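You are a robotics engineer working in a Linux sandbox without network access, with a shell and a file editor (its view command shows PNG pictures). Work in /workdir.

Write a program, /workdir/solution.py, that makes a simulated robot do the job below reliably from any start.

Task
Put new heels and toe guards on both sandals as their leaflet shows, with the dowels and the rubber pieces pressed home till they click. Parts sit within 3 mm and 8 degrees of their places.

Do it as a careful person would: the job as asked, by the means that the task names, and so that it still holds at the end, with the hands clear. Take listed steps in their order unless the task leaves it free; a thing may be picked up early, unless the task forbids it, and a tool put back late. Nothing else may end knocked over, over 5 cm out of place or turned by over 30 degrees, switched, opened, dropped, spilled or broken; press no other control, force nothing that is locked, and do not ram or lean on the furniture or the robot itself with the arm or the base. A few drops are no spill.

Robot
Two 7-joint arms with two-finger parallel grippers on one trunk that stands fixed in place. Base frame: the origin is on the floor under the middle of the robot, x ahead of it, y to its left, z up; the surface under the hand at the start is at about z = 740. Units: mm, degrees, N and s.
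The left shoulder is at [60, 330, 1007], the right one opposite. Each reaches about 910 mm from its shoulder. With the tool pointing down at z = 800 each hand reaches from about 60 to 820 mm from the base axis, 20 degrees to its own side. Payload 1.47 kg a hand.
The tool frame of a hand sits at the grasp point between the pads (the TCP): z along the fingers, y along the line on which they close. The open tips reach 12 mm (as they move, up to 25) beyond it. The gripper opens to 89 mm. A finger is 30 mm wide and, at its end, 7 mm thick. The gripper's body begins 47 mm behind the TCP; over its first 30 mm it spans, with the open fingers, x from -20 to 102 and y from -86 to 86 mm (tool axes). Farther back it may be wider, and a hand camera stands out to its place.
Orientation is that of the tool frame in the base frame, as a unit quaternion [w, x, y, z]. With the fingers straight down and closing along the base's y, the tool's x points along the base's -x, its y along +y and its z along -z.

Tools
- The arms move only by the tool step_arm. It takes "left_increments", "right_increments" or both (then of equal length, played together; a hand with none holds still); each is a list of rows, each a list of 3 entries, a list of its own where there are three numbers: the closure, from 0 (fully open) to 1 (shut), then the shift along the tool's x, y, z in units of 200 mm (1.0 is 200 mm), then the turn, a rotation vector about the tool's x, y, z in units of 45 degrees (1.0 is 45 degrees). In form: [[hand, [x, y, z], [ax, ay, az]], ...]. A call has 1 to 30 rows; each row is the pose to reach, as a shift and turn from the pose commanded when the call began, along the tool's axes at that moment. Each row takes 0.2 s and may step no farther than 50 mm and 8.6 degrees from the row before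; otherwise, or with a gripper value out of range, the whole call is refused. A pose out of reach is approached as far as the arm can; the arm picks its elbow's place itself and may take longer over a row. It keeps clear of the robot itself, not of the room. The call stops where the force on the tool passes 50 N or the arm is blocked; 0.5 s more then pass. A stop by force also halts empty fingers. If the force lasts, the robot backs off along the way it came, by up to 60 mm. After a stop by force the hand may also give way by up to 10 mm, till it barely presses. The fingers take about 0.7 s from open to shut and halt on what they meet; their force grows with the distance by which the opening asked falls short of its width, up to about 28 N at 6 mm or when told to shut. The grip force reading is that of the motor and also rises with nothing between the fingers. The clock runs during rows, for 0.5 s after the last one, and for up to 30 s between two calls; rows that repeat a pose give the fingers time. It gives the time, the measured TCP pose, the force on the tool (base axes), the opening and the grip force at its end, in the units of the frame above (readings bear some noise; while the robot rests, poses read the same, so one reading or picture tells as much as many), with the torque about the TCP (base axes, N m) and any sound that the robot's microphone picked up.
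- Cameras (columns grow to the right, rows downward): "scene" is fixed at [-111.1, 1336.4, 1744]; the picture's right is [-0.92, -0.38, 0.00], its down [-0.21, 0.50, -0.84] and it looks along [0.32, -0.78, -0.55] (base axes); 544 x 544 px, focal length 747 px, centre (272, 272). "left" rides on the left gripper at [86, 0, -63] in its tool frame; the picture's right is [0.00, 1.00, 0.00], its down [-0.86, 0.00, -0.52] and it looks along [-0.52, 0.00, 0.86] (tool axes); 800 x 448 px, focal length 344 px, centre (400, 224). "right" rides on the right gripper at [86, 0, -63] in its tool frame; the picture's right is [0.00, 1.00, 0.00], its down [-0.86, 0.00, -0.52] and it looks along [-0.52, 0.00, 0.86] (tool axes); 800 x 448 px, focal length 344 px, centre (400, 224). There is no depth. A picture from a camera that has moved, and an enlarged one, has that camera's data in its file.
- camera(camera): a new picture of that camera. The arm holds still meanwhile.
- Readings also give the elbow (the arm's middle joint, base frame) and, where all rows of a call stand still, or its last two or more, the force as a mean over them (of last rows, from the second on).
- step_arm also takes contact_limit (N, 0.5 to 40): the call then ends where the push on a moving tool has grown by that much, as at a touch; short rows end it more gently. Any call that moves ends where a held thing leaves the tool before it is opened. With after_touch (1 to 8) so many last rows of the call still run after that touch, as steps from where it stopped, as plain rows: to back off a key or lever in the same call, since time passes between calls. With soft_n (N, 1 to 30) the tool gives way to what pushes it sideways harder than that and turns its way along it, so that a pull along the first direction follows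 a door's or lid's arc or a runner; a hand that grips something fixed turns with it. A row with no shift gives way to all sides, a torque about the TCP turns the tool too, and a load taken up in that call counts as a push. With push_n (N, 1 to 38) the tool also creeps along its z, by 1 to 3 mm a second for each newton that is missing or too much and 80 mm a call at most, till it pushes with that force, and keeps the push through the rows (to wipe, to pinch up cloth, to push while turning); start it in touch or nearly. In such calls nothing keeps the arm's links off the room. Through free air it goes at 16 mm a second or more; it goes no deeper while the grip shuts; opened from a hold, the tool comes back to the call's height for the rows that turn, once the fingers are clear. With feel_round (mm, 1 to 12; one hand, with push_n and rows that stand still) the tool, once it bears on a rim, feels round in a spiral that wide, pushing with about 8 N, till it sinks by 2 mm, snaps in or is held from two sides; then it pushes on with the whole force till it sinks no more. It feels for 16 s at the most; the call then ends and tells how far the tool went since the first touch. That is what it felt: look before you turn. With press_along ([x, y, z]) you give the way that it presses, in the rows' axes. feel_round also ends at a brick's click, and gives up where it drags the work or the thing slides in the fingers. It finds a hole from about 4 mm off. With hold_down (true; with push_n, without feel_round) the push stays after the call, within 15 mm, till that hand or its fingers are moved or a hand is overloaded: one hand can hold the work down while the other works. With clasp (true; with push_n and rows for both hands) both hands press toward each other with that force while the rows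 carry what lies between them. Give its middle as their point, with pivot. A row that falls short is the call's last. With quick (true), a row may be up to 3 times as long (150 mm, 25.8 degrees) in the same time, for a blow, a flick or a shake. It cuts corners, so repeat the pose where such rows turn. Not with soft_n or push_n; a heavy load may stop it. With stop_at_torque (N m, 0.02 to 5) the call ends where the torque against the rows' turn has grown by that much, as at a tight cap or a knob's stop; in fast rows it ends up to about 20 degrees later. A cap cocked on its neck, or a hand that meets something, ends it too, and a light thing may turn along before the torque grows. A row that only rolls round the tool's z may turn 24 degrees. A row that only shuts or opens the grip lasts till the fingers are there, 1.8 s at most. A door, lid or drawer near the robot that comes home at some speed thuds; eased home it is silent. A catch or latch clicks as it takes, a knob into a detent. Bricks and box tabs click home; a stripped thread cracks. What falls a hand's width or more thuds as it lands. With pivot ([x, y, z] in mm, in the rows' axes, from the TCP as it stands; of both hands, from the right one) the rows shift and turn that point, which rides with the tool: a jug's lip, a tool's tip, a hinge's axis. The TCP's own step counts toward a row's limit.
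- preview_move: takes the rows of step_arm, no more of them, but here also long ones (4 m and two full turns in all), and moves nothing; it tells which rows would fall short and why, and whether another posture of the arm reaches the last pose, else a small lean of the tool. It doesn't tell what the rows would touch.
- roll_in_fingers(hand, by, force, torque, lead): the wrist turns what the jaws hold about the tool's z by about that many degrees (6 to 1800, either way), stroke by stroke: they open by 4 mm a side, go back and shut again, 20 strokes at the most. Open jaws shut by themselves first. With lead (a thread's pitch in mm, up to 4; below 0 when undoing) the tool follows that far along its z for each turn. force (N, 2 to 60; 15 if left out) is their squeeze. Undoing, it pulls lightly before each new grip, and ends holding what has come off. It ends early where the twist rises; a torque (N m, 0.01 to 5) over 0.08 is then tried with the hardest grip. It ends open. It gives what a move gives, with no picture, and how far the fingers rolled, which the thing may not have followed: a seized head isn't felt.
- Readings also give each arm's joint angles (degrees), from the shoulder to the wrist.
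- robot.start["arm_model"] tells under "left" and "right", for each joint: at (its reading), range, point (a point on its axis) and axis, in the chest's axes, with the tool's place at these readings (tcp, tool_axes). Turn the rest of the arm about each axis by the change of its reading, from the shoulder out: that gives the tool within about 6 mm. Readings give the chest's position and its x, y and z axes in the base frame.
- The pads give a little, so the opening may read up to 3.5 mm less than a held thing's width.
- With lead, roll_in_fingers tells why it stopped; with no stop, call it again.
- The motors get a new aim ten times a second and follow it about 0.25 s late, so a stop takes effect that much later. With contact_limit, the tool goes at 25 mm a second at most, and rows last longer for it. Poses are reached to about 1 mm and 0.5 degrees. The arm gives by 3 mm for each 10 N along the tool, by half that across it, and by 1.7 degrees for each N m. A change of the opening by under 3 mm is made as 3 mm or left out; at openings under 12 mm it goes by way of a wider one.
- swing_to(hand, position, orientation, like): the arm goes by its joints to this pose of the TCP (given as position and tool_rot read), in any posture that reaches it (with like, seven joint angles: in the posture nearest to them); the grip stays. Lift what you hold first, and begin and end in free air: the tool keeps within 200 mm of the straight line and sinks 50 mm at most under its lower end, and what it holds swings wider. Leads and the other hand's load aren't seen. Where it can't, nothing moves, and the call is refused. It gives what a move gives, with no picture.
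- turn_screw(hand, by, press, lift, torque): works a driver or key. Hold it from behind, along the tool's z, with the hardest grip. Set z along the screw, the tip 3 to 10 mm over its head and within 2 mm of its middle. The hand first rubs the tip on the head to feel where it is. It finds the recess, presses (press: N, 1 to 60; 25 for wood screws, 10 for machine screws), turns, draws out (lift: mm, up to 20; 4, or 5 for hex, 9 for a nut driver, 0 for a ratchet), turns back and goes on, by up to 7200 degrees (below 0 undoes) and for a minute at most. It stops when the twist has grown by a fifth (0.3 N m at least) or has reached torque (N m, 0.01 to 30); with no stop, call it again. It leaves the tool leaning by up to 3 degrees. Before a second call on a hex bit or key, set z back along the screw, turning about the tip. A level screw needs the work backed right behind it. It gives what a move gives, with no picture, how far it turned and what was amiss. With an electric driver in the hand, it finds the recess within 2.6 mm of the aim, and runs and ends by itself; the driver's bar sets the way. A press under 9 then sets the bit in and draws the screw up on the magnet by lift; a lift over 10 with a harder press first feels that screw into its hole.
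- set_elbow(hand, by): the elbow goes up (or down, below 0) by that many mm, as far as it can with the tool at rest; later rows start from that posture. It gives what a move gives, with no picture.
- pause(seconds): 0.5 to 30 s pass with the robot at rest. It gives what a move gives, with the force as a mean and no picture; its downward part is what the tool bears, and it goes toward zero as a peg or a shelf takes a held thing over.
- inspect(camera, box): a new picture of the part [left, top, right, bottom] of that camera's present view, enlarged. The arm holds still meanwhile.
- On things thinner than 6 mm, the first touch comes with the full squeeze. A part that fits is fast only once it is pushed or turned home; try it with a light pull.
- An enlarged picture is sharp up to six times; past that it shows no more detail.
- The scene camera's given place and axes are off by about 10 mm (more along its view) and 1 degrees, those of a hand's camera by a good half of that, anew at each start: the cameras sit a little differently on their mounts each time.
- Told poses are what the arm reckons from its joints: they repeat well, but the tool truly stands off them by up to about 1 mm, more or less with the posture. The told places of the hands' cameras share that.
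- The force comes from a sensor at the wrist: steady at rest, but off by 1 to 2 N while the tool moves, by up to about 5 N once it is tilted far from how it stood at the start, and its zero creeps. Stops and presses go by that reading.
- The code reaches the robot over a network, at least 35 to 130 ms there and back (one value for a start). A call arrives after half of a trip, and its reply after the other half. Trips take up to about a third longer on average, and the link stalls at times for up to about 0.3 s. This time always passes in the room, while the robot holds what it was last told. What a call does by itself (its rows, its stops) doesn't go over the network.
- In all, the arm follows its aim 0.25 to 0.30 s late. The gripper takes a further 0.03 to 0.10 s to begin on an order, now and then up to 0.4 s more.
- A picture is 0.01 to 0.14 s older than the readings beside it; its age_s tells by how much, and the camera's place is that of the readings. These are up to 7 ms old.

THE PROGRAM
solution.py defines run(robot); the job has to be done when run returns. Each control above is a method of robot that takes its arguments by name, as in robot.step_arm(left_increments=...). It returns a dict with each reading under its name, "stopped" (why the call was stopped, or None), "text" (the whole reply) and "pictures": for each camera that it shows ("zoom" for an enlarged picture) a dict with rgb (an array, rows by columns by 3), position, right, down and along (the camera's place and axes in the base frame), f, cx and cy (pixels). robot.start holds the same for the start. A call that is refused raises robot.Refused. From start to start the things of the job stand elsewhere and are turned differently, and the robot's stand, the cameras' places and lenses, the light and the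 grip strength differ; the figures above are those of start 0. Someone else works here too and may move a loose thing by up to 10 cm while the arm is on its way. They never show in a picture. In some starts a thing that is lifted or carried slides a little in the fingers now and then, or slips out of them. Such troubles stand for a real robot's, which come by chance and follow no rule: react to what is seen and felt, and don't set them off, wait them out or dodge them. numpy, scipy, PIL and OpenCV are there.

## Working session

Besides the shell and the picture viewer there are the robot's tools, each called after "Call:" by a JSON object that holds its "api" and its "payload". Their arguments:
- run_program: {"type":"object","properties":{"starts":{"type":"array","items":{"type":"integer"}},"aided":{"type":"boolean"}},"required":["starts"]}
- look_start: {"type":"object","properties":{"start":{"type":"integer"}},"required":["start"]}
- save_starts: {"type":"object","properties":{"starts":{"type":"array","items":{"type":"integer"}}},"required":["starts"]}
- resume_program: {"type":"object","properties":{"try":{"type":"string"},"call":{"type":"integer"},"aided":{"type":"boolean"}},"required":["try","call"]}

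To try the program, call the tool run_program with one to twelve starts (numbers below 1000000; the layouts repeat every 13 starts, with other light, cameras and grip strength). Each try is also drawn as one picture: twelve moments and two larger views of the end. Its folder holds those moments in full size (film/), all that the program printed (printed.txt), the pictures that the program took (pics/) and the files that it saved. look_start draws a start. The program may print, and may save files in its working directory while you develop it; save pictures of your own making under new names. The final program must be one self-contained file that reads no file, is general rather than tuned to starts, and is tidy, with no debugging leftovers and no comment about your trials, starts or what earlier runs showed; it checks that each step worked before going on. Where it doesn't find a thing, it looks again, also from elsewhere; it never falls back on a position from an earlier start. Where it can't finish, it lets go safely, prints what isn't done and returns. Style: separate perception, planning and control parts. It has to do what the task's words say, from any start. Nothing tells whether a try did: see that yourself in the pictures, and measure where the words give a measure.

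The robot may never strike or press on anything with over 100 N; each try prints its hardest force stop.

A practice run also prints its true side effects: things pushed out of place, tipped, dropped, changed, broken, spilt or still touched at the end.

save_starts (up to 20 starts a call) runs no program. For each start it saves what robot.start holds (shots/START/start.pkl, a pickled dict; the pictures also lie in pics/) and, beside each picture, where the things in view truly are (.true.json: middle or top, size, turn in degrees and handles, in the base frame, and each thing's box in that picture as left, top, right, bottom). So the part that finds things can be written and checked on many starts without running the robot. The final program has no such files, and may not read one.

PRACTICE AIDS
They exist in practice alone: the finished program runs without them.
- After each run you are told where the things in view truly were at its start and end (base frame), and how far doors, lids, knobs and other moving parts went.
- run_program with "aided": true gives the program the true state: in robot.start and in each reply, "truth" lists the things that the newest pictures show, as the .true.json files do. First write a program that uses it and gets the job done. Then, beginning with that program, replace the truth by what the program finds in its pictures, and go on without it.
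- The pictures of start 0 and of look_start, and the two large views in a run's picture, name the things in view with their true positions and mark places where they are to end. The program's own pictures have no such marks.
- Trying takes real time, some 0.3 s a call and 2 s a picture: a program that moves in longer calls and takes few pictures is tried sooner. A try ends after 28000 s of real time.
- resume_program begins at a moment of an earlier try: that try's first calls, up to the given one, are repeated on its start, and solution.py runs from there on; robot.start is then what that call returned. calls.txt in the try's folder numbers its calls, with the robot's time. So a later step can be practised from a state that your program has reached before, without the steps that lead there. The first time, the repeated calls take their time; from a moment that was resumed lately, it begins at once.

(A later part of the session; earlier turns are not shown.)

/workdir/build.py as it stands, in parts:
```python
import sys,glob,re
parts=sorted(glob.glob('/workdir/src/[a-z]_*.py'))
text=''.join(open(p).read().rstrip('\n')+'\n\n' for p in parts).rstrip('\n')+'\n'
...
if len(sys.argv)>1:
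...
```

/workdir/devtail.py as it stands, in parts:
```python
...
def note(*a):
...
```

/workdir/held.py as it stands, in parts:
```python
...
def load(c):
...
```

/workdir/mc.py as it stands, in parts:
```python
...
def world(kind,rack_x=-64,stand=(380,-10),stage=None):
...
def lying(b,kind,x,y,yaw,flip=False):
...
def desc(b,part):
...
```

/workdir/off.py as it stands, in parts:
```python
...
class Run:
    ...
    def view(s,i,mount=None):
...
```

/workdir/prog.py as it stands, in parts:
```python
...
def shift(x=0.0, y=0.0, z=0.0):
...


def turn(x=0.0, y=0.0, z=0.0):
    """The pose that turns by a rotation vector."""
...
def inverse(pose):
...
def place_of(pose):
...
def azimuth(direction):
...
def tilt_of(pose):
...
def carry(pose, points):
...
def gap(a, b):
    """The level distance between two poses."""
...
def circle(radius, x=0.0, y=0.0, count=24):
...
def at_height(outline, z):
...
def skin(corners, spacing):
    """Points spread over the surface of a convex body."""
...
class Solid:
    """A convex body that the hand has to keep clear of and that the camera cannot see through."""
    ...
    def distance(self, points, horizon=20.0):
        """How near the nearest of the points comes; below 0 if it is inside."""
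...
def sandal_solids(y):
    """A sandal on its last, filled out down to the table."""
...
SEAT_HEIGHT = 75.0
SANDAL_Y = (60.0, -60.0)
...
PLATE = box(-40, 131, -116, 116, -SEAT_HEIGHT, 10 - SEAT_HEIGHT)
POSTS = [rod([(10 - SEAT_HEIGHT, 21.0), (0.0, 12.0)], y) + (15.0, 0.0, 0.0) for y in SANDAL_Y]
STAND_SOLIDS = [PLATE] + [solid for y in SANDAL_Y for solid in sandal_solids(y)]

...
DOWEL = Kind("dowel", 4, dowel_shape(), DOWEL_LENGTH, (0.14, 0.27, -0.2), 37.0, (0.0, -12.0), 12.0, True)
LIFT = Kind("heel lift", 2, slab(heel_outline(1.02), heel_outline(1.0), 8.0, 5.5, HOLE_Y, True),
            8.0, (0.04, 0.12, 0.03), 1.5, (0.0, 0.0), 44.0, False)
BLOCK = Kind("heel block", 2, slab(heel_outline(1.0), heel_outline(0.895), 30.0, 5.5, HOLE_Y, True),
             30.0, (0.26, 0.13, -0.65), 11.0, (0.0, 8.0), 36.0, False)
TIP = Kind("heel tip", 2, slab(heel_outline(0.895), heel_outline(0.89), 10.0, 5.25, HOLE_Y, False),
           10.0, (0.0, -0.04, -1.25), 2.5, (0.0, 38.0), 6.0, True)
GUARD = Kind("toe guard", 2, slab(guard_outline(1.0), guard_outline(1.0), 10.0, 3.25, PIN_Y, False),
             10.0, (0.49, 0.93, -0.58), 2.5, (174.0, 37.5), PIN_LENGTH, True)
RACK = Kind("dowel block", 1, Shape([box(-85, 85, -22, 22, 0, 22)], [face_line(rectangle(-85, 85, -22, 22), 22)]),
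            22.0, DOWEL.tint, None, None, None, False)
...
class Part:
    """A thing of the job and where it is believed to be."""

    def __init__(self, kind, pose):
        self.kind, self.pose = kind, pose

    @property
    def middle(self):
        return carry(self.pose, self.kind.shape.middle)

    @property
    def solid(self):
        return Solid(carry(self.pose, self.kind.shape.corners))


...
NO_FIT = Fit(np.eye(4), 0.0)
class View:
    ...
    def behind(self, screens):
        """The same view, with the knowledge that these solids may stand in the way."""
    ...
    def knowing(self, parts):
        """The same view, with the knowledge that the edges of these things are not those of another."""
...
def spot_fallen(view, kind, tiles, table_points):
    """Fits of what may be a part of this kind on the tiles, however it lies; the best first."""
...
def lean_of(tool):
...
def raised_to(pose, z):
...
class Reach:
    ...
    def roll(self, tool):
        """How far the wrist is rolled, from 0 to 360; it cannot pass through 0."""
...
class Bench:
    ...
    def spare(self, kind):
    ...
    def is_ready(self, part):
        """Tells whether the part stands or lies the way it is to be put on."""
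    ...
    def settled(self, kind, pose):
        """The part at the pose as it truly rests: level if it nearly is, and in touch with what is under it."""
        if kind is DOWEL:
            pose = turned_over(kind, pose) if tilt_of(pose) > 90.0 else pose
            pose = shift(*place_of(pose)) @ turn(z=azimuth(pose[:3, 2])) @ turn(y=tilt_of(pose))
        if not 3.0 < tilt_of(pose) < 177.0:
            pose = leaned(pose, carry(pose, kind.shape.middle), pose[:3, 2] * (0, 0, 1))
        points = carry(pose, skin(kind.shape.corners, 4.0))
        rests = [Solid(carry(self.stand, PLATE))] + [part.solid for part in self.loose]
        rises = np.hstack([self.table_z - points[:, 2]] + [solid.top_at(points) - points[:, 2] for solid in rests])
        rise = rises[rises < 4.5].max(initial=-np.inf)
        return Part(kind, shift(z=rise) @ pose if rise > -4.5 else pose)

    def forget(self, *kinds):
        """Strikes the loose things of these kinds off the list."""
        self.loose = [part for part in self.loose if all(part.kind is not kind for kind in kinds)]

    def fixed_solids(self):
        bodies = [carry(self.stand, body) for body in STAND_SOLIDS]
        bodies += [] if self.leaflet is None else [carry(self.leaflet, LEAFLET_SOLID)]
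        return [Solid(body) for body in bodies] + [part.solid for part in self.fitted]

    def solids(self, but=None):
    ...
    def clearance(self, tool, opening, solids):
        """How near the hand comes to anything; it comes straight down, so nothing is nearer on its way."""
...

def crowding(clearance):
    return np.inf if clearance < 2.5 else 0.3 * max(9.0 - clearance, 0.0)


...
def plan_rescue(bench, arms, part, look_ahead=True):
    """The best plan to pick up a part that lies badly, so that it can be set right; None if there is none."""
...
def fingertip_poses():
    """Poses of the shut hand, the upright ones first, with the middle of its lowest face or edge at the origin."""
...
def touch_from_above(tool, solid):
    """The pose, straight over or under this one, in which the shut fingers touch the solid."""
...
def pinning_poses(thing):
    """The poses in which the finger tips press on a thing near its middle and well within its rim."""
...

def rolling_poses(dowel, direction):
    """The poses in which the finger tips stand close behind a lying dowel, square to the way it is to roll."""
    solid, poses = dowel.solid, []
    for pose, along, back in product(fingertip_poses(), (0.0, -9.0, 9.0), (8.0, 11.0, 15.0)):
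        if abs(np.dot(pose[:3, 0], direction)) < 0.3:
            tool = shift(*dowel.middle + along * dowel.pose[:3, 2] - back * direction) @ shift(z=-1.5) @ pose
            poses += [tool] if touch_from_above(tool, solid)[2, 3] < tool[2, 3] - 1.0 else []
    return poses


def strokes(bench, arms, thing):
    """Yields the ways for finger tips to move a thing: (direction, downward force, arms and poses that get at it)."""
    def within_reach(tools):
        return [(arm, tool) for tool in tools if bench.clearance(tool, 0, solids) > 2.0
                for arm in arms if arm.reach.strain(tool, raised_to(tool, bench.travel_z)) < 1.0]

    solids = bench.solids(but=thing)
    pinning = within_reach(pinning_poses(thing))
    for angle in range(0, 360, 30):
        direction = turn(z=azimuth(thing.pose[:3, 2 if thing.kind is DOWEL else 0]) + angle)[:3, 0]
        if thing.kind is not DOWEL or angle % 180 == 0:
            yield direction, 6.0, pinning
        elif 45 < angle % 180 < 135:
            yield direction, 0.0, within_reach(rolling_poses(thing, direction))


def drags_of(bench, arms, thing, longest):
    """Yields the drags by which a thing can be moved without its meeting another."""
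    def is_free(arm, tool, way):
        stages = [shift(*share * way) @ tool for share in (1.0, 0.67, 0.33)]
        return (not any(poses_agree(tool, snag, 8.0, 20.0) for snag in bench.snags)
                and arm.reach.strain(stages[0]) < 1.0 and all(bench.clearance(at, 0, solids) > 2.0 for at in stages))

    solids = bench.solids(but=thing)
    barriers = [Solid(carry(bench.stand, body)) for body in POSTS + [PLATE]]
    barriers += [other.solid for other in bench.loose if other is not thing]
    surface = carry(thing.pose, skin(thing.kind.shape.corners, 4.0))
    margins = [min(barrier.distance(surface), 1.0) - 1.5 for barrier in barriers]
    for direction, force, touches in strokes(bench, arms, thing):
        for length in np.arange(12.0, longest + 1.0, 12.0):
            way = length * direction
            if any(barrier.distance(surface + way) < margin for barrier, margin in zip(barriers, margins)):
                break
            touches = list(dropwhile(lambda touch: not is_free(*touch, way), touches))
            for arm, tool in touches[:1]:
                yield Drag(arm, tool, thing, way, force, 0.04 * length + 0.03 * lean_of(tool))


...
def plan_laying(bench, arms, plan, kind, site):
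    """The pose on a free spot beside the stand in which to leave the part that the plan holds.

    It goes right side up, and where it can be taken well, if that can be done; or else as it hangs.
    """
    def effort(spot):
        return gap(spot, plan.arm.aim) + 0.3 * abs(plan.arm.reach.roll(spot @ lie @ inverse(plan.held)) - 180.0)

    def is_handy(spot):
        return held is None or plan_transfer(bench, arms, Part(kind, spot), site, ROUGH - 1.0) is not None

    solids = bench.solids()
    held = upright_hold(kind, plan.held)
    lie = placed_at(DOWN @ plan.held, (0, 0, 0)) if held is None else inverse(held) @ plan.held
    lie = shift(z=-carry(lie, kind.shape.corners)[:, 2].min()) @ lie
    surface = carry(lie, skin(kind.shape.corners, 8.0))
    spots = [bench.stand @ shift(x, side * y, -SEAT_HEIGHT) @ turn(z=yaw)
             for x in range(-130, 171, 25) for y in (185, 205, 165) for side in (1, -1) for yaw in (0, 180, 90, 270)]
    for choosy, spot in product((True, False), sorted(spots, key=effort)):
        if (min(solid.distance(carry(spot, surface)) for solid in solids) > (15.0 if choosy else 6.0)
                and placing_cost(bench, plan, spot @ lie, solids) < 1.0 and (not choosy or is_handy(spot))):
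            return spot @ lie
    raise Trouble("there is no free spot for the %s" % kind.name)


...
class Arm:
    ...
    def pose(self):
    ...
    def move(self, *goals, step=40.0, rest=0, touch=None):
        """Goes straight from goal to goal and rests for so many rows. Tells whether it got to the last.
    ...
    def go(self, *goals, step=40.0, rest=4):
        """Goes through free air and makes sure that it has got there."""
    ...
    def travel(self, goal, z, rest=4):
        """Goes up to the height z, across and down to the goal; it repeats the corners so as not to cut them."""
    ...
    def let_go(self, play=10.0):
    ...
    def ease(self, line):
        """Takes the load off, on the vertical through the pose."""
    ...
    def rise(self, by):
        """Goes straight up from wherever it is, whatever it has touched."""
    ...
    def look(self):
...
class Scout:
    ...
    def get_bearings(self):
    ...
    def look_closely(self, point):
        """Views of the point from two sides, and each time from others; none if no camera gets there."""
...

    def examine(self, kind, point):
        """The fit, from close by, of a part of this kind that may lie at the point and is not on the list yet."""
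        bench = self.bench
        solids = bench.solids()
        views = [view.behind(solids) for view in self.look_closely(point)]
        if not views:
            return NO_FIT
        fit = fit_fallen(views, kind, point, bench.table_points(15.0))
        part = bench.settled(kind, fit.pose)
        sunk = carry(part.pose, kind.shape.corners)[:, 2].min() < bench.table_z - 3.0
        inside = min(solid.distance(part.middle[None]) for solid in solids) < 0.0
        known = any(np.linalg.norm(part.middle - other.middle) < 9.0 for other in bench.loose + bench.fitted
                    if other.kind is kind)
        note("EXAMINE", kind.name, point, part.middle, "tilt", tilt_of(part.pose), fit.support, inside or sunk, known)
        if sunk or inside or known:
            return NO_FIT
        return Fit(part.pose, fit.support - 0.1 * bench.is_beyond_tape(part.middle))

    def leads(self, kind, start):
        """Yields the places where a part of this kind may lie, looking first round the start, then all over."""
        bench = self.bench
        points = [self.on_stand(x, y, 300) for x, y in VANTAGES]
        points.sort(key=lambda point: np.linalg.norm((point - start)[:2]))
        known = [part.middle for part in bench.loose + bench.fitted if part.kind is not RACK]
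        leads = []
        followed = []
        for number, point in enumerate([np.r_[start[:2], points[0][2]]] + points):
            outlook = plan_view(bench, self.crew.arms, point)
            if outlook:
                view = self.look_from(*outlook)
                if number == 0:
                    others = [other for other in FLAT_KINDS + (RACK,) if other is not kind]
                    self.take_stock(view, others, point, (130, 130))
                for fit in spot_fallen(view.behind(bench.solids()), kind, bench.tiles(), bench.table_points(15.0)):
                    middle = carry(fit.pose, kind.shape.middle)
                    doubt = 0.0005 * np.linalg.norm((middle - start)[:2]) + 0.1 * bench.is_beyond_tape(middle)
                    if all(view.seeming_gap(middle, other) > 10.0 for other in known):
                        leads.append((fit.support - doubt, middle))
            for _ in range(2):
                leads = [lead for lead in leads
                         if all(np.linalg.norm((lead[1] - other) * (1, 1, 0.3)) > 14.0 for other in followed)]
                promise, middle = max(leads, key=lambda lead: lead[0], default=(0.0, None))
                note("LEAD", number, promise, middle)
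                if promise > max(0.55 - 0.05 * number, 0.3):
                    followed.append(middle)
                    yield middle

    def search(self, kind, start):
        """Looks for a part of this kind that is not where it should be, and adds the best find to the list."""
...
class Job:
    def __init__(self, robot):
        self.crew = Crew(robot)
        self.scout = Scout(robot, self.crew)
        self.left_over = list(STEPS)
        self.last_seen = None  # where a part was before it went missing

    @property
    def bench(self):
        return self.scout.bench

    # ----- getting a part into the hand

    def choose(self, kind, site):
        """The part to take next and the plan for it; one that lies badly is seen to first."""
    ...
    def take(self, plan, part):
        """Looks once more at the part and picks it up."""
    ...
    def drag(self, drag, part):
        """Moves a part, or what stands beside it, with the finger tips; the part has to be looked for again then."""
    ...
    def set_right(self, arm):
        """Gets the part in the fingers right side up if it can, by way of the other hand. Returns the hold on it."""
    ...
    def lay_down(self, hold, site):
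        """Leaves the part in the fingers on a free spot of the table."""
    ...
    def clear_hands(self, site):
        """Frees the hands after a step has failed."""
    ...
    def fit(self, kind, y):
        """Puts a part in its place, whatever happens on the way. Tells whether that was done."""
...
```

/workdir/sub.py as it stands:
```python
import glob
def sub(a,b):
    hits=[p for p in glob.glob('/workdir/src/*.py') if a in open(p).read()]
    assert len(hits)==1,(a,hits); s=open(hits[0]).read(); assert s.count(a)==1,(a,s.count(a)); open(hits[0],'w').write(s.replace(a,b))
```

Call:
{"api": "resume_program", "payload": {"try": "032_start10", "call": 223, "aided": true}}

```text
start 10: the program ran to its end; ended at 511 s after 16 calls; force stops 0; side effects: none; picture: runs/033_start10/film.png
truly, at the start (base frame, mm): heel lift middle [413.0, 109.0, 744.0], turned -138.0 degrees; heel block middle [555.0, 119.0, 755.0], turned 125.0 degrees; heel lift middle [439.0, 203.0, 744.0], turned -84.0 degrees; heel block middle [708.0, 104.0, 755.0], turned 108.0 degrees; dowel middle [425.0, 7.0, 773.0], turned -90.0 degrees; dowel middle [425.0, -38.0, 773.0], turned -90.0 degrees; heel tip middle [685.0, -199.0, 745.0], turned 52.0 degrees; toe guard middle [426.0, -190.0, 745.0], turned -149.0 degrees; dowel middle [425.0, -83.0, 773.0], turned -90.0 degrees; dowel middle [425.0, -128.0, 773.0], turned -90.0 degrees; heel tip middle [638.0, -284.0, 745.0], turned 40.0 degrees; toe guard middle [512.0, -253.0, 745.0], turned -149.0 degrees; dowel block middle [425.0, -60.0, 751.0], turned -90.0 degrees; battery pack middle [450.0, 300.0, 751.0], turned -90.0 degrees; phone middle [560.0, 300.0, 779.0], turned -90.0 degrees; foam cover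 middle [630.0, 265.0, 766.0], turned -90.0 degrees
truly, at the end (base frame, mm): heel lift middle [413.0, 109.0, 744.0], turned -138.0 degrees; heel block middle [555.0, 119.0, 755.0], turned 125.0 degrees; heel lift middle [439.0, 203.0, 744.0], turned -84.0 degrees; heel block middle [708.0, 104.0, 755.0], turned 108.0 degrees; dowel middle [424.0, 7.0, 773.0], turned -90.0 degrees; dowel middle [515.0, -28.0, 755.0], turned 16.0 degrees; heel tip middle [685.0, -199.0, 745.0], turned 52.0 degrees; toe guard middle [426.0, -190.0, 745.0], turned -149.0 degrees; dowel middle [530.0, -10.0, 831.0], turned -91.0 degrees; dowel middle [530.0, 11.0, 831.0], turned 134.0 degrees; heel tip middle [638.0, -284.0, 745.0], turned 40.0 degrees; toe guard middle [512.0, -253.0, 745.0], turned -149.0 degrees; dowel block middle [424.0, -60.0, 751.0], turned -90.0 degrees; sandal leaflet middle [884.0, -60.0, 873.0], turned -90.0 degrees; foam cover middle [630.0, 265.0, 766.0], turned -90.0 degrees; upper pole middle [700.0, 255.0, 781.0], turned -90.0 degrees
0 [ 1.  -0.8 -0.3] along -2.9 up 4.6
1 [ 2.  -1.8 -0.2] along -3.1 up 4.8
2 [ 2.9 -3.9  0.1] along -3.0 up 5.6
3 [ 3.7 -6.6  0. ] along -1.3 up 4.9
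4 [ 5.3 -8.7  0.4] along -1.7 up 5.8
5 [  6.1 -10.2   0.4] along -0.9 up 5.1
6 [  7.4 -12.3  -0.3] along -0.4 up 4.1
7 [  7.5 -13.9  -0.8] along 0.4 up 3.6
8 [  7.6 -15.4  -1.1] along -0.4 up 2.9
9 [  8.2 -17.6  -1.5] along -0.3 up 2.7
10 [  8.9 -19.8  -2.3] along 0.3 up 0.8
11 [ 10.2 -20.9  -2.7] along 0.1 up -0.1
[[424.0, 7.0, 773.0], [515.0, -28.0, 755.0], [530.0, -10.0, 831.0], [530.0, 11.0, 831.0]]
calls 16 real 19
```

```bash
cd /workdir && cat > ex/pin2.py <<'E'
# lays each kind of flat part on the plate between the heels and tries to drag it out
def experiment(robot):
    job = Job(robot); job.scout.get_bearings(); bench = job.bench
    def where(arm, name, near):
        arm.look()
        c = [t for t in robot.truth if t["name"] == name]
        return min((np.array(t["centre"], float) for t in c), key=lambda p: np.linalg.norm(p - near))
    kinds = {0: (TIP, LIFT), 1: (GUARD, BLOCK)}[int(robot.start["left_position"][0] * 10) % 2]
    for kind in kinds:
        site = bench.site(kind, 60)
        plan, part = job.choose(kind, site); job.take(plan, part); arm = plan.arm
        target = bench.stand @ shift(2, 0, 10 - SEAT_HEIGHT)
        tool = target @ inverse(arm.load.pose)
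        print("clear", round(bench.clearance(shift(z=3) @ tool, plan.width + 6, bench.solids()), 1))
        arm.travel(raised_to(tool, 900), 900)
        arm.move(shift(z=-3) @ tool, step=5.0, touch=3.0); arm.ease(tool); arm.let_go(6.0); arm.rise(900 - arm.pose[2, 3])
        p0 = where(arm, kind.name, place_of(target))
        part = Part(kind, target); bench.loose.append(part)
        back = -bench.stand[:3, 0]
        drags = [d for d in drags_of(bench, job.crew.arms, part, 36.0) if np.dot(d.way, back) > 35]
        if not drags: print(kind.name, "no drag"); continue
        d = drags[0]
        job.drag(d, part)
        p1 = where(d.arm, kind.name, p0)
        print(kind.name, "at", (p0 - place_of(bench.stand)).round(), "lean", round(lean_of(d.tool)), "moved", (p1 - p0).round())
        job.fit(kind, 60) if False else None
        job.last_seen = p1
        try:
            job.scout.search(kind, p1); part = [p for p in bench.spare(kind) if not bench.is_ready(p) or gap(p.pose, shift(*p1)) < 30][0]
            plan = plan_rescue(bench, job.crew.arms, part); job.take(plan, part); job.lay_down(job.set_right(plan.arm), site); print("rescued")
        except Exception as e:
            print(repr(e)); job.clear_hands(site); break
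E
python3 build.py dev ex/pin2.py; python3 - <<'E'
import pickle
for s in range(13):
    st=pickle.load(open('/workdir/shots/%d/start.pkl'%s,'rb')); print(s,int(st['left_position'][0]*10)%2,end=' | ')
E
```

```text
2569 lines
0 0 | 1 0 | 2 1 | 3 1 | 4 0 | 5 0 | 6 1 | 7 1 | 8 1 | 9 0 | 10 0 | 11 1 | 12 0 | 
```

Call:
{"api": "run_program", "payload": {"starts": [0,2], "aided": true}}

```text
start 0: the program ran to its end; ended at 393 s after 151 calls; force stops 0; side effects: none; picture: runs/034_start0/film.png
truly, at the start (base frame, mm): heel lift middle [288.0, 224.0, 744.0], turned -175.0 degrees; heel block middle [456.0, 162.0, 755.0], turned 76.0 degrees; heel lift middle [375.0, 205.0, 744.0], turned -89.0 degrees; heel block middle [554.0, 141.0, 755.0], turned -158.0 degrees; dowel middle [287.0, 84.0, 773.0], turned -107.0 degrees; dowel middle [274.0, 41.0, 773.0], turned -107.0 degrees; heel tip middle [467.0, -194.0, 745.0], turned 81.0 degrees; toe guard middle [254.0, -150.0, 745.0], turned -116.0 degrees; dowel middle [261.0, -3.0, 773.0], turned -107.0 degrees; dowel middle [248.0, -46.0, 773.0], turned -107.0 degrees; heel tip middle [565.0, -199.0, 745.0], turned 15.0 degrees; toe guard middle [377.0, -165.0, 745.0], turned -108.0 degrees; sandal leaflet middle [730.0, -22.0, 873.0], turned -91.0 degrees; dowel block middle [267.0, 19.0, 751.0], turned -107.0 degrees; phone middle [410.0, 350.0, 779.0], turned -90.0 degrees; foam cover middle [480.0, 315.0, 766.0], turned -90.0 degrees
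truly, at the end (base frame, mm): heel lift middle [288.0, 224.0, 744.0], turned -175.0 degrees; heel block middle [456.0, 162.0, 755.0], turned 76.0 degrees; heel lift middle [350.0, 154.0, 744.0], turned 0.0 degrees; heel block middle [554.0, 141.0, 755.0], turned -158.0 degrees; dowel middle [287.0, 84.0, 773.0], turned -107.0 degrees; dowel middle [274.0, 41.0, 773.0], turned -107.0 degrees; toe guard middle [254.0, -150.0, 745.0], turned -116.0 degrees; dowel middle [261.0, -3.0, 773.0], turned -107.0 degrees; dowel middle [248.0, -46.0, 773.0], turned -107.0 degrees; toe guard middle [377.0, -165.0, 745.0], turned -108.0 degrees; dowel block middle [267.0, 19.0, 751.0], turned -107.0 degrees; phone middle [410.0, 350.0, 779.0], turned -90.0 degrees; battery pack middle [300.0, 350.0, 751.0], turned -90.0 degrees; foam cover middle [480.0, 315.0, 766.0], turned -90.0 degrees; ring light parts board middle [480.0, 350.0, 752.0], turned -90.0 degrees; upper pole middle [550.0, 305.0, 781.0], turned -90.0 degrees
clear 6.7
heel tip at [  1.   0. -60.] lean 0 moved [-12.  -4.   0.]
rescued
clear 5.3
heel lift at [  0.   0. -61.] lean 0 moved [-36.   1.   0.]
rescued
calls 151 real 502

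start 2: the program ran to its end; ended at 347 s after 139 calls; force stops 0; side effects: none; picture: runs/034_start2/film.png
truly, at the start (base frame, mm): heel lift middle [379.0, 217.0, 744.0], turned 148.0 degrees; heel block middle [592.0, 195.0, 755.0], turned 135.0 degrees; heel lift middle [433.0, 131.0, 744.0], turned -78.0 degrees; heel block middle [682.0, 188.0, 755.0], turned -150.0 degrees; dowel middle [339.0, 90.0, 773.0], turned -88.0 degrees; dowel middle [340.0, 45.0, 773.0], turned -88.0 degrees; heel tip middle [694.0, -233.0, 745.0], turned -1.0 degrees; toe guard middle [525.0, -217.0, 745.0], turned 176.0 degrees; dowel middle [342.0, 0.0, 773.0], turned -88.0 degrees; dowel middle [343.0, -45.0, 773.0], turned -88.0 degrees; heel tip middle [449.0, -179.0, 745.0], turned 147.0 degrees; toe guard middle [598.0, -209.0, 745.0], turned -123.0 degrees; dowel block middle [341.0, 22.0, 751.0], turned -88.0 degrees; battery pack middle [400.0, 350.0, 751.0], turned -90.0 degrees; phone middle [510.0, 350.0, 779.0], turned -90.0 degrees; foam cover middle [580.0, 315.0, 766.0], turned -90.0 degrees
truly, at the end (base frame, mm): heel block middle [592.0, 195.0, 755.0], turned 135.0 degrees; heel block middle [375.0, -177.0, 755.0], turned 0.0 degrees; dowel middle [339.0, 90.0, 773.0], turned -88.0 degrees; dowel middle [340.0, 45.0, 773.0], turned -88.0 degrees; dowel middle [342.0, 0.0, 773.0], turned -88.0 degrees; dowel middle [343.0, -45.0, 773.0], turned -88.0 degrees; dowel block middle [341.0, 22.0, 751.0], turned -88.0 degrees
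clear -2.6
toe guard at [  8.   1. -60.] lean 0 moved [ 1. -2.  0.]
rescued
clear 10.0
heel block at [  0.  -1. -50.] lean 0 moved [-39.   1.   0.]
rescued
calls 139 real 439
```

```bash
cd /workdir && python3 - <<'E'
from sub import sub
sub('''    @property
    def solid(self):
        return Solid(carry(self.pose, self.kind.shape.corners))
''','''    @property
    def solid(self):
        return Solid(carry(self.pose, self.kind.shape.corners))

    @property
    def surface(self):
        return carry(self.pose, skin(self.kind.shape.corners, 4.0))
''')
sub('''        points = carry(pose, skin(kind.shape.corners, 4.0))
        rests =''','''        points = Part(kind, pose).surface
        rests =''')
sub('''    def forget(self, *kinds):''','''    def has_room_for(self, part):
        """Tells whether a part can lie like that, or would be in the table, in a thing or across one of its kind."""
        surface = part.surface
        alike = [other for other in self.loose + self.fitted if other.kind is part.kind]
        return (surface[:, 2].min() > self.table_z - 3.0
                and all(solid.distance(part.middle[None]) > 0.0 for solid in self.solids())
                and all(other.solid.distance(surface) > -3.0 for other in alike))

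    def forget(self, *kinds):''')
sub('''        solids = bench.solids()
        views = [view.behind(solids) for view in self.look_closely(point)]
''','''        views = [self.informed(view) for view in self.look_closely(point)]
''')
sub('''        sunk = carry(part.pose, kind.shape.corners)[:, 2].min() < bench.table_z - 3.0
        inside = min(solid.distance(part.middle[None]) for solid in solids) < 0.0
        known = any(np.linalg.norm(part.middle - other.middle) < 9.0 for other in bench.loose + bench.fitted
                    if other.kind is kind)
        note("EXAMINE", kind.name, point, part.middle, "tilt", tilt_of(part.pose), fit.support, inside or sunk, known)
        if sunk or inside or known:
            return NO_FIT
''','''        note("EXAMINE", kind.name, point, part.middle, "tilt", tilt_of(part.pose), fit.support, not bench.has_room_for(part), False)
        if not bench.has_room_for(part):
            return NO_FIT
''')
sub('''    def examine(self, kind, point):''','''    def informed(self, view):
        """The view with all that is known of what stands in it."""
        return view.behind(self.bench.solids()).knowing(self.bench.loose + self.bench.fitted)

    def examine(self, kind, point):''')
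sub('''spot_fallen(view.behind(bench.solids()), kind,''','''spot_fallen(self.informed(view), kind,''')
sub('''def rolling_poses(dowel, direction):
    """The poses in which the finger tips stand close behind a lying dowel, square to the way it is to roll."""
    solid, poses = dowel.solid, []
    for pose, along, back in product(fingertip_poses(), (0.0, -9.0, 9.0), (8.0, 11.0, 15.0)):
        if abs(np.dot(pose[:3, 0], direction)) < 0.3:
            tool = shift(*dowel.middle + along * dowel.pose[:3, 2] - back * direction) @ shift(z=-1.5) @ pose
            poses += [tool] if touch_from_above(tool, solid)[2, 3] < tool[2, 3] - 1.0 else []
    return poses
''','''def pushing_poses(thing, direction):
    """The poses in which the finger tips stand close behind a thing, square to the way that it is to go."""
    solid, spokes, poses = thing.solid, thing.surface - thing.middle, []
    rear = thing.middle + (spokes @ direction).min() * direction + (0, 0, spokes[:, 2].min() + 3.5)
    for pose, aside, back in product(fingertip_poses(), (0.0, -9.0, 9.0), (3.0, 6.0, 10.0)):
        if abs(np.dot(pose[:3, 0], direction)) < 0.3:
            tool = shift(*rear + aside * np.cross(direction, (0, 0, 1)) - back * direction) @ pose
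            poses += [tool] if touch_from_above(tool, solid)[2, 3] < tool[2, 3] - 1.0 else []
    return poses
''')
sub('''    """Yields the ways for finger tips to move a thing: (direction, downward force, arms and poses that get at it)."""
''','''    """Yields the ways for finger tips to move a thing: (direction, downward force, arms and poses that get at it).

    Flat wood follows a finger that presses on it; rubber and dowels have to be pushed.
    """
''')
sub('''    pinning = within_reach(pinning_poses(thing))
    for angle in range(0, 360, 30):
        direction = turn(z=azimuth(thing.pose[:3, 2 if thing.kind is DOWEL else 0]) + angle)[:3, 0]
        if thing.kind is not DOWEL or angle % 180 == 0:
            yield direction, 6.0, pinning
        elif 45 < angle % 180 < 135:
            yield direction, 0.0, within_reach(rolling_poses(thing, direction))
''','''    pinning = within_reach(pinning_poses(thing)) if thing.kind in (LIFT, BLOCK, RACK) else []
    for angle in range(0, 360, 90 if thing.kind is DOWEL else 30):
        direction = turn(z=azimuth(thing.pose[:3, 2 if thing.kind is DOWEL else 0]) + angle)[:3, 0]
        yield (direction, 6.0, pinning) if pinning else (direction, 0.0, within_reach(pushing_poses(thing, direction)))
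''')
sub('''    surface = carry(thing.pose, skin(thing.kind.shape.corners, 4.0))
''','''    surface = thing.surface
''')
sub('''def crowding(clearance):''','''def way_out(bench, part, tool, width):
    """The shift that gets a part, just taken with the tool, out from under the sandals, so that it can be lifted."""
    solids, surface = bench.solids(), part.surface
    sandals = [Solid(carry(bench.stand, body)) for body in SANDALS]
    if part.middle[2] < bench.stand[2, 3] - 30.0 and min(solid.distance(surface) for solid in sandals) < 1.5:
        for way in at_height(np.vstack([circle(length, count=12) for length in range(4, 45, 4)]), 3.5):
            if (min(solid.distance(surface + way) for solid in solids) > 1.5
                    and all(bench.clearance(shift(*share * way) @ tool, width, solids) > 0.6 for share in (0.5, 1.0))):
                return way
    return None


def crowding(clearance):''')
sub('''STAND_SOLIDS = [PLATE] + [solid for y in SANDAL_Y for solid in sandal_solids(y)]''','''SANDALS = [solid for y in SANDAL_Y for solid in sandal_solids(y)]''')
sub('''for body in STAND_SOLIDS]''','''for body in [PLATE] + SANDALS]''')
sub('''        self.last_seen = None
        arm.go(shift(z=25.0) @ arm.aim, step=10.0, rest=0)
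''','''        self.last_seen = None
        aside = way_out(bench, found, tool, plan.width)
        if aside is not None:
            note("ASIDE", aside)
            arm.move(shift(z=aside[2]) @ tool, shift(*aside) @ tool, step=4.0, touch=5.0)
        arm.go(shift(z=25.0) @ arm.aim, step=10.0, rest=0)
''')
E
python3 build.py dev; grep -n "STAND_SOLIDS\|rolling_poses" *.py | grep -v '^prog\|^solution' | head; cat mc7.py | head -50; cat both.sh
```

```text
2563 lines
from mc import *
R=[(23,7,64,-100,380),(29,-13,72,-100,380),(-4,-49,50,-105,380),(-23,-19,104,-64,380),(40,-9,159,-81,380),(-28,4,37,-100,380)]
for x,y,yaw,rack,sx in R[int(sys.argv[1])::2]:
    b,arms=world(DOWEL,rack,(sx,-10),3); part=lying(b,DOWEL,x,y,yaw); b.loose.append(part)
    t=time.time(); d=plan_drag(b,arms,part)
    print(desc(b,part),('drag',d.thing.kind.name,round(d.cost,1),d.arm.side,yaw_and_lean(d.tool),d.way) if d else None,'%.0fs'%(time.time()-t),flush=True)
(timeout 570 python3 $1 0 $2 > /tmp/d.txt 2>&1 &  timeout 570 python3 $1 1 $2 > /tmp/l.txt 2>&1; wait); cat /tmp/d.txt /tmp/l.txt | sed 's/np.float64//g; s/array//g; s/\(\.[0-9]\)[0-9]*/\1/g; s/  */ /g'
```

```bash
cd /workdir && bash both.sh mc7.py; python3 build.py dev ex/land2.py
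```

```text
x 23 y 7 yaw 64 rack -100 None 40s
x -4 y -49 yaw 50 rack -105 None 38s
x 40 y -9 yaw 159 rack -81 None 8s
x 29 y -13 yaw 72 rack -100 None 7s
x -23 y -19 yaw 104 rack -64 ('drag', 'dowel block', (6.4), 'left', ((0.0), ([0., 0., 0.])), ([-20.8, 12. , 0. ])) 36s
x -28 y 4 yaw 37 rack -100 ('drag', 'dowel', (7.2), 'left', ((29.9), ([-20.8, -12. , 0. ])), ([-7.2, 9.6, 0. ])) 15s
2592 lines
```

```bash
cd /workdir && cat > mc8.py <<'E'
from mc import *
R=[(23,7,64,-100,380),(29,-13,72,-100,380),(-4,-49,50,-105,380),(-5,37,175,-110,380),(40,-9,159,-81,380),(83,-13,50,-100,380)]
for x,y,yaw,rack,sx in R[int(sys.argv[1])::2]:
    b,arms=world(DOWEL,rack,(sx,-10),3); part=lying(b,DOWEL,x,y,yaw); b.loose.append(part)
    print(desc(b,part), 'rescue',plan_rescue(b,arms,part) is not None)
    print([(d.round(1).tolist(),len(t)) for d,f,t in strokes(b,arms,part)])
    print([(d.way.round()[:2].tolist(),round(lean_of(d.tool))) for d in drags_of(b,arms,part,72)],flush=True)
E
bash both.sh mc8.py; cat mc.py
```

```text
x 23 y 7 yaw 64 rack -100 rescue False
[([0.4, 0.9, 0.0], 0), ([-0.9, 0.4, 0.0], 2), ([-0.4, -0.9, 0.0], 0), ([0.9, -0.4, 0.0], 19)]
[([11.0, -5.0], 36)]
x -4 y -49 yaw 50 rack -105 rescue False
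[([0.6, 0.8, 0.0], 0), ([-0.8, 0.6, 0.0], 0), ([-0.6, -0.8, 0.0], 0), ([0.8, -0.6, 0.0], 0)]
[]
x 40 y -9 yaw 159 rack -81 rescue False
[([-0.9, 0.4, 0.0], 0), ([-0.4, -0.9, 0.0], 0), ([0.9, -0.4, 0.0], 65), ([0.4, 0.9, 0.0], 0)]
[([11.0, -4.0], 36), ([22.0, -9.0], 36)]
x 29 y -13 yaw 72 rack -100 rescue False
[([0.3, 1.0, 0.0], 0), ([-1.0, 0.3, 0.0], 0), ([-0.3, -1.0, 0.0], 0), ([1.0, -0.3, 0.0], 45)]
[([11.0, -4.0], 36)]
x -5 y 37 yaw 175 rack -110 rescue False
[([-1.0, 0.1, 0.0], 0), ([-0.1, -1.0, 0.0], 0), ([1.0, -0.1, 0.0], 221), ([0.1, 1.0, 0.0], 0)]
[([12.0, -1.0], 36), ([24.0, -2.0], 48)]
x 83 y -13 yaw 50 rack -100 rescue False
[([0.6, 0.8, 0.0], 0), ([-0.8, 0.6, 0.0], 0), ([-0.6, -0.8, 0.0], 0), ([0.8, -0.6, 0.0], 0)]
[]
import sys,pickle,types,time,numpy as np
sys.path.insert(0,'/workdir')
import prog as P
from prog import *
P.note=lambda *a:None
np.set_printoptions(precision=1,suppress=True,linewidth=200)
def world(kind,rack_x=-64,stand=(380,-10),stage=None):
    st=pickle.load(open('/workdir/shots/3/start.pkl','rb'))
    robot=types.SimpleNamespace(start=st)
    crew=Crew(robot)
    b=Bench(shift(*stand,815)); b.tape=290
    b.leaflet=b.stand@shift(215,0,-75)
    k=[i for i,s in enumerate(STEPS) if s[0] is kind][-1] if stage is None else stage
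    b.fitted=[Part(kk,b.site(kk,y)) for kk,y in STEPS[:k]]
    b.loose=[Part(RACK,b.stand@shift(rack_x,20,-75)@turn(z=90))]
    return b,crew.arms
def lying(b,kind,x,y,yaw,flip=False):
    pose=turn(z=yaw)@(turn(y=90) if kind is DOWEL else turn(x=180*flip))
    m=carry(pose,kind.shape.middle); pose=shift(x-m[0],y-m[1])@pose
    pose=shift(z=-65-carry(pose,kind.shape.corners)[:,2].min())@pose
    return Part(kind,b.stand@pose)
def feasible(b,part):
    pts=carry(inverse(b.stand)@part.pose,skin(part.kind.shape.corners,4.0))
    if min(np.hypot(pts[:,0]-8,pts[:,1]-y).min() for y in (60,-60))<20: return False
    return b.loose[0].solid.distance(carry(b.stand,pts))>0
def samples(kind,n,seed=0):
    rng=np.random.default_rng(seed); out=[]
    while len(out)<n:
        rack=rng.uniform(-150,-63); b,arms=world(kind,rack)
        x,y=rng.normal(-10,45),rng.normal(0,60)
        if not(-38<x<128 and abs(y)<112): continue
        part=lying(b,kind,x,y,rng.uniform(0,360),rng.uniform()<.5)
        if feasible(b,part): b.loose.append(part); out.append((b,arms,part))
    return out
def desc(b,part):
    m=carry(inverse(b.stand),part.middle); a=azimuth(part.pose[:3,2 if part.kind is DOWEL else 0])
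    return 'x %4.0f y %4.0f yaw %4.0f rack %4.0f'%(m[0],m[1],a%180 if part.kind is DOWEL else a,b.loose[0].pose[0,3]-b.stand[0,3])
if __name__=='__main__':
    kind={k.name.split()[-1]:k for k in (DOWEL,)+FLAT_KINDS}[sys.argv[1]]
    ok=0;S=samples(kind,int(sys.argv[2]))
    for b,arms,part in S:
        t=time.time(); plan=plan_rescue(b,arms,part); ok+=plan is not None
        print(desc(b,part),None if plan is None else (round(plan.cost,1),yaw_and_lean(part.pose@inverse(plan.held))),'%.0fs'%(time.time()-t),flush=True)
    print(ok,len(S))
```

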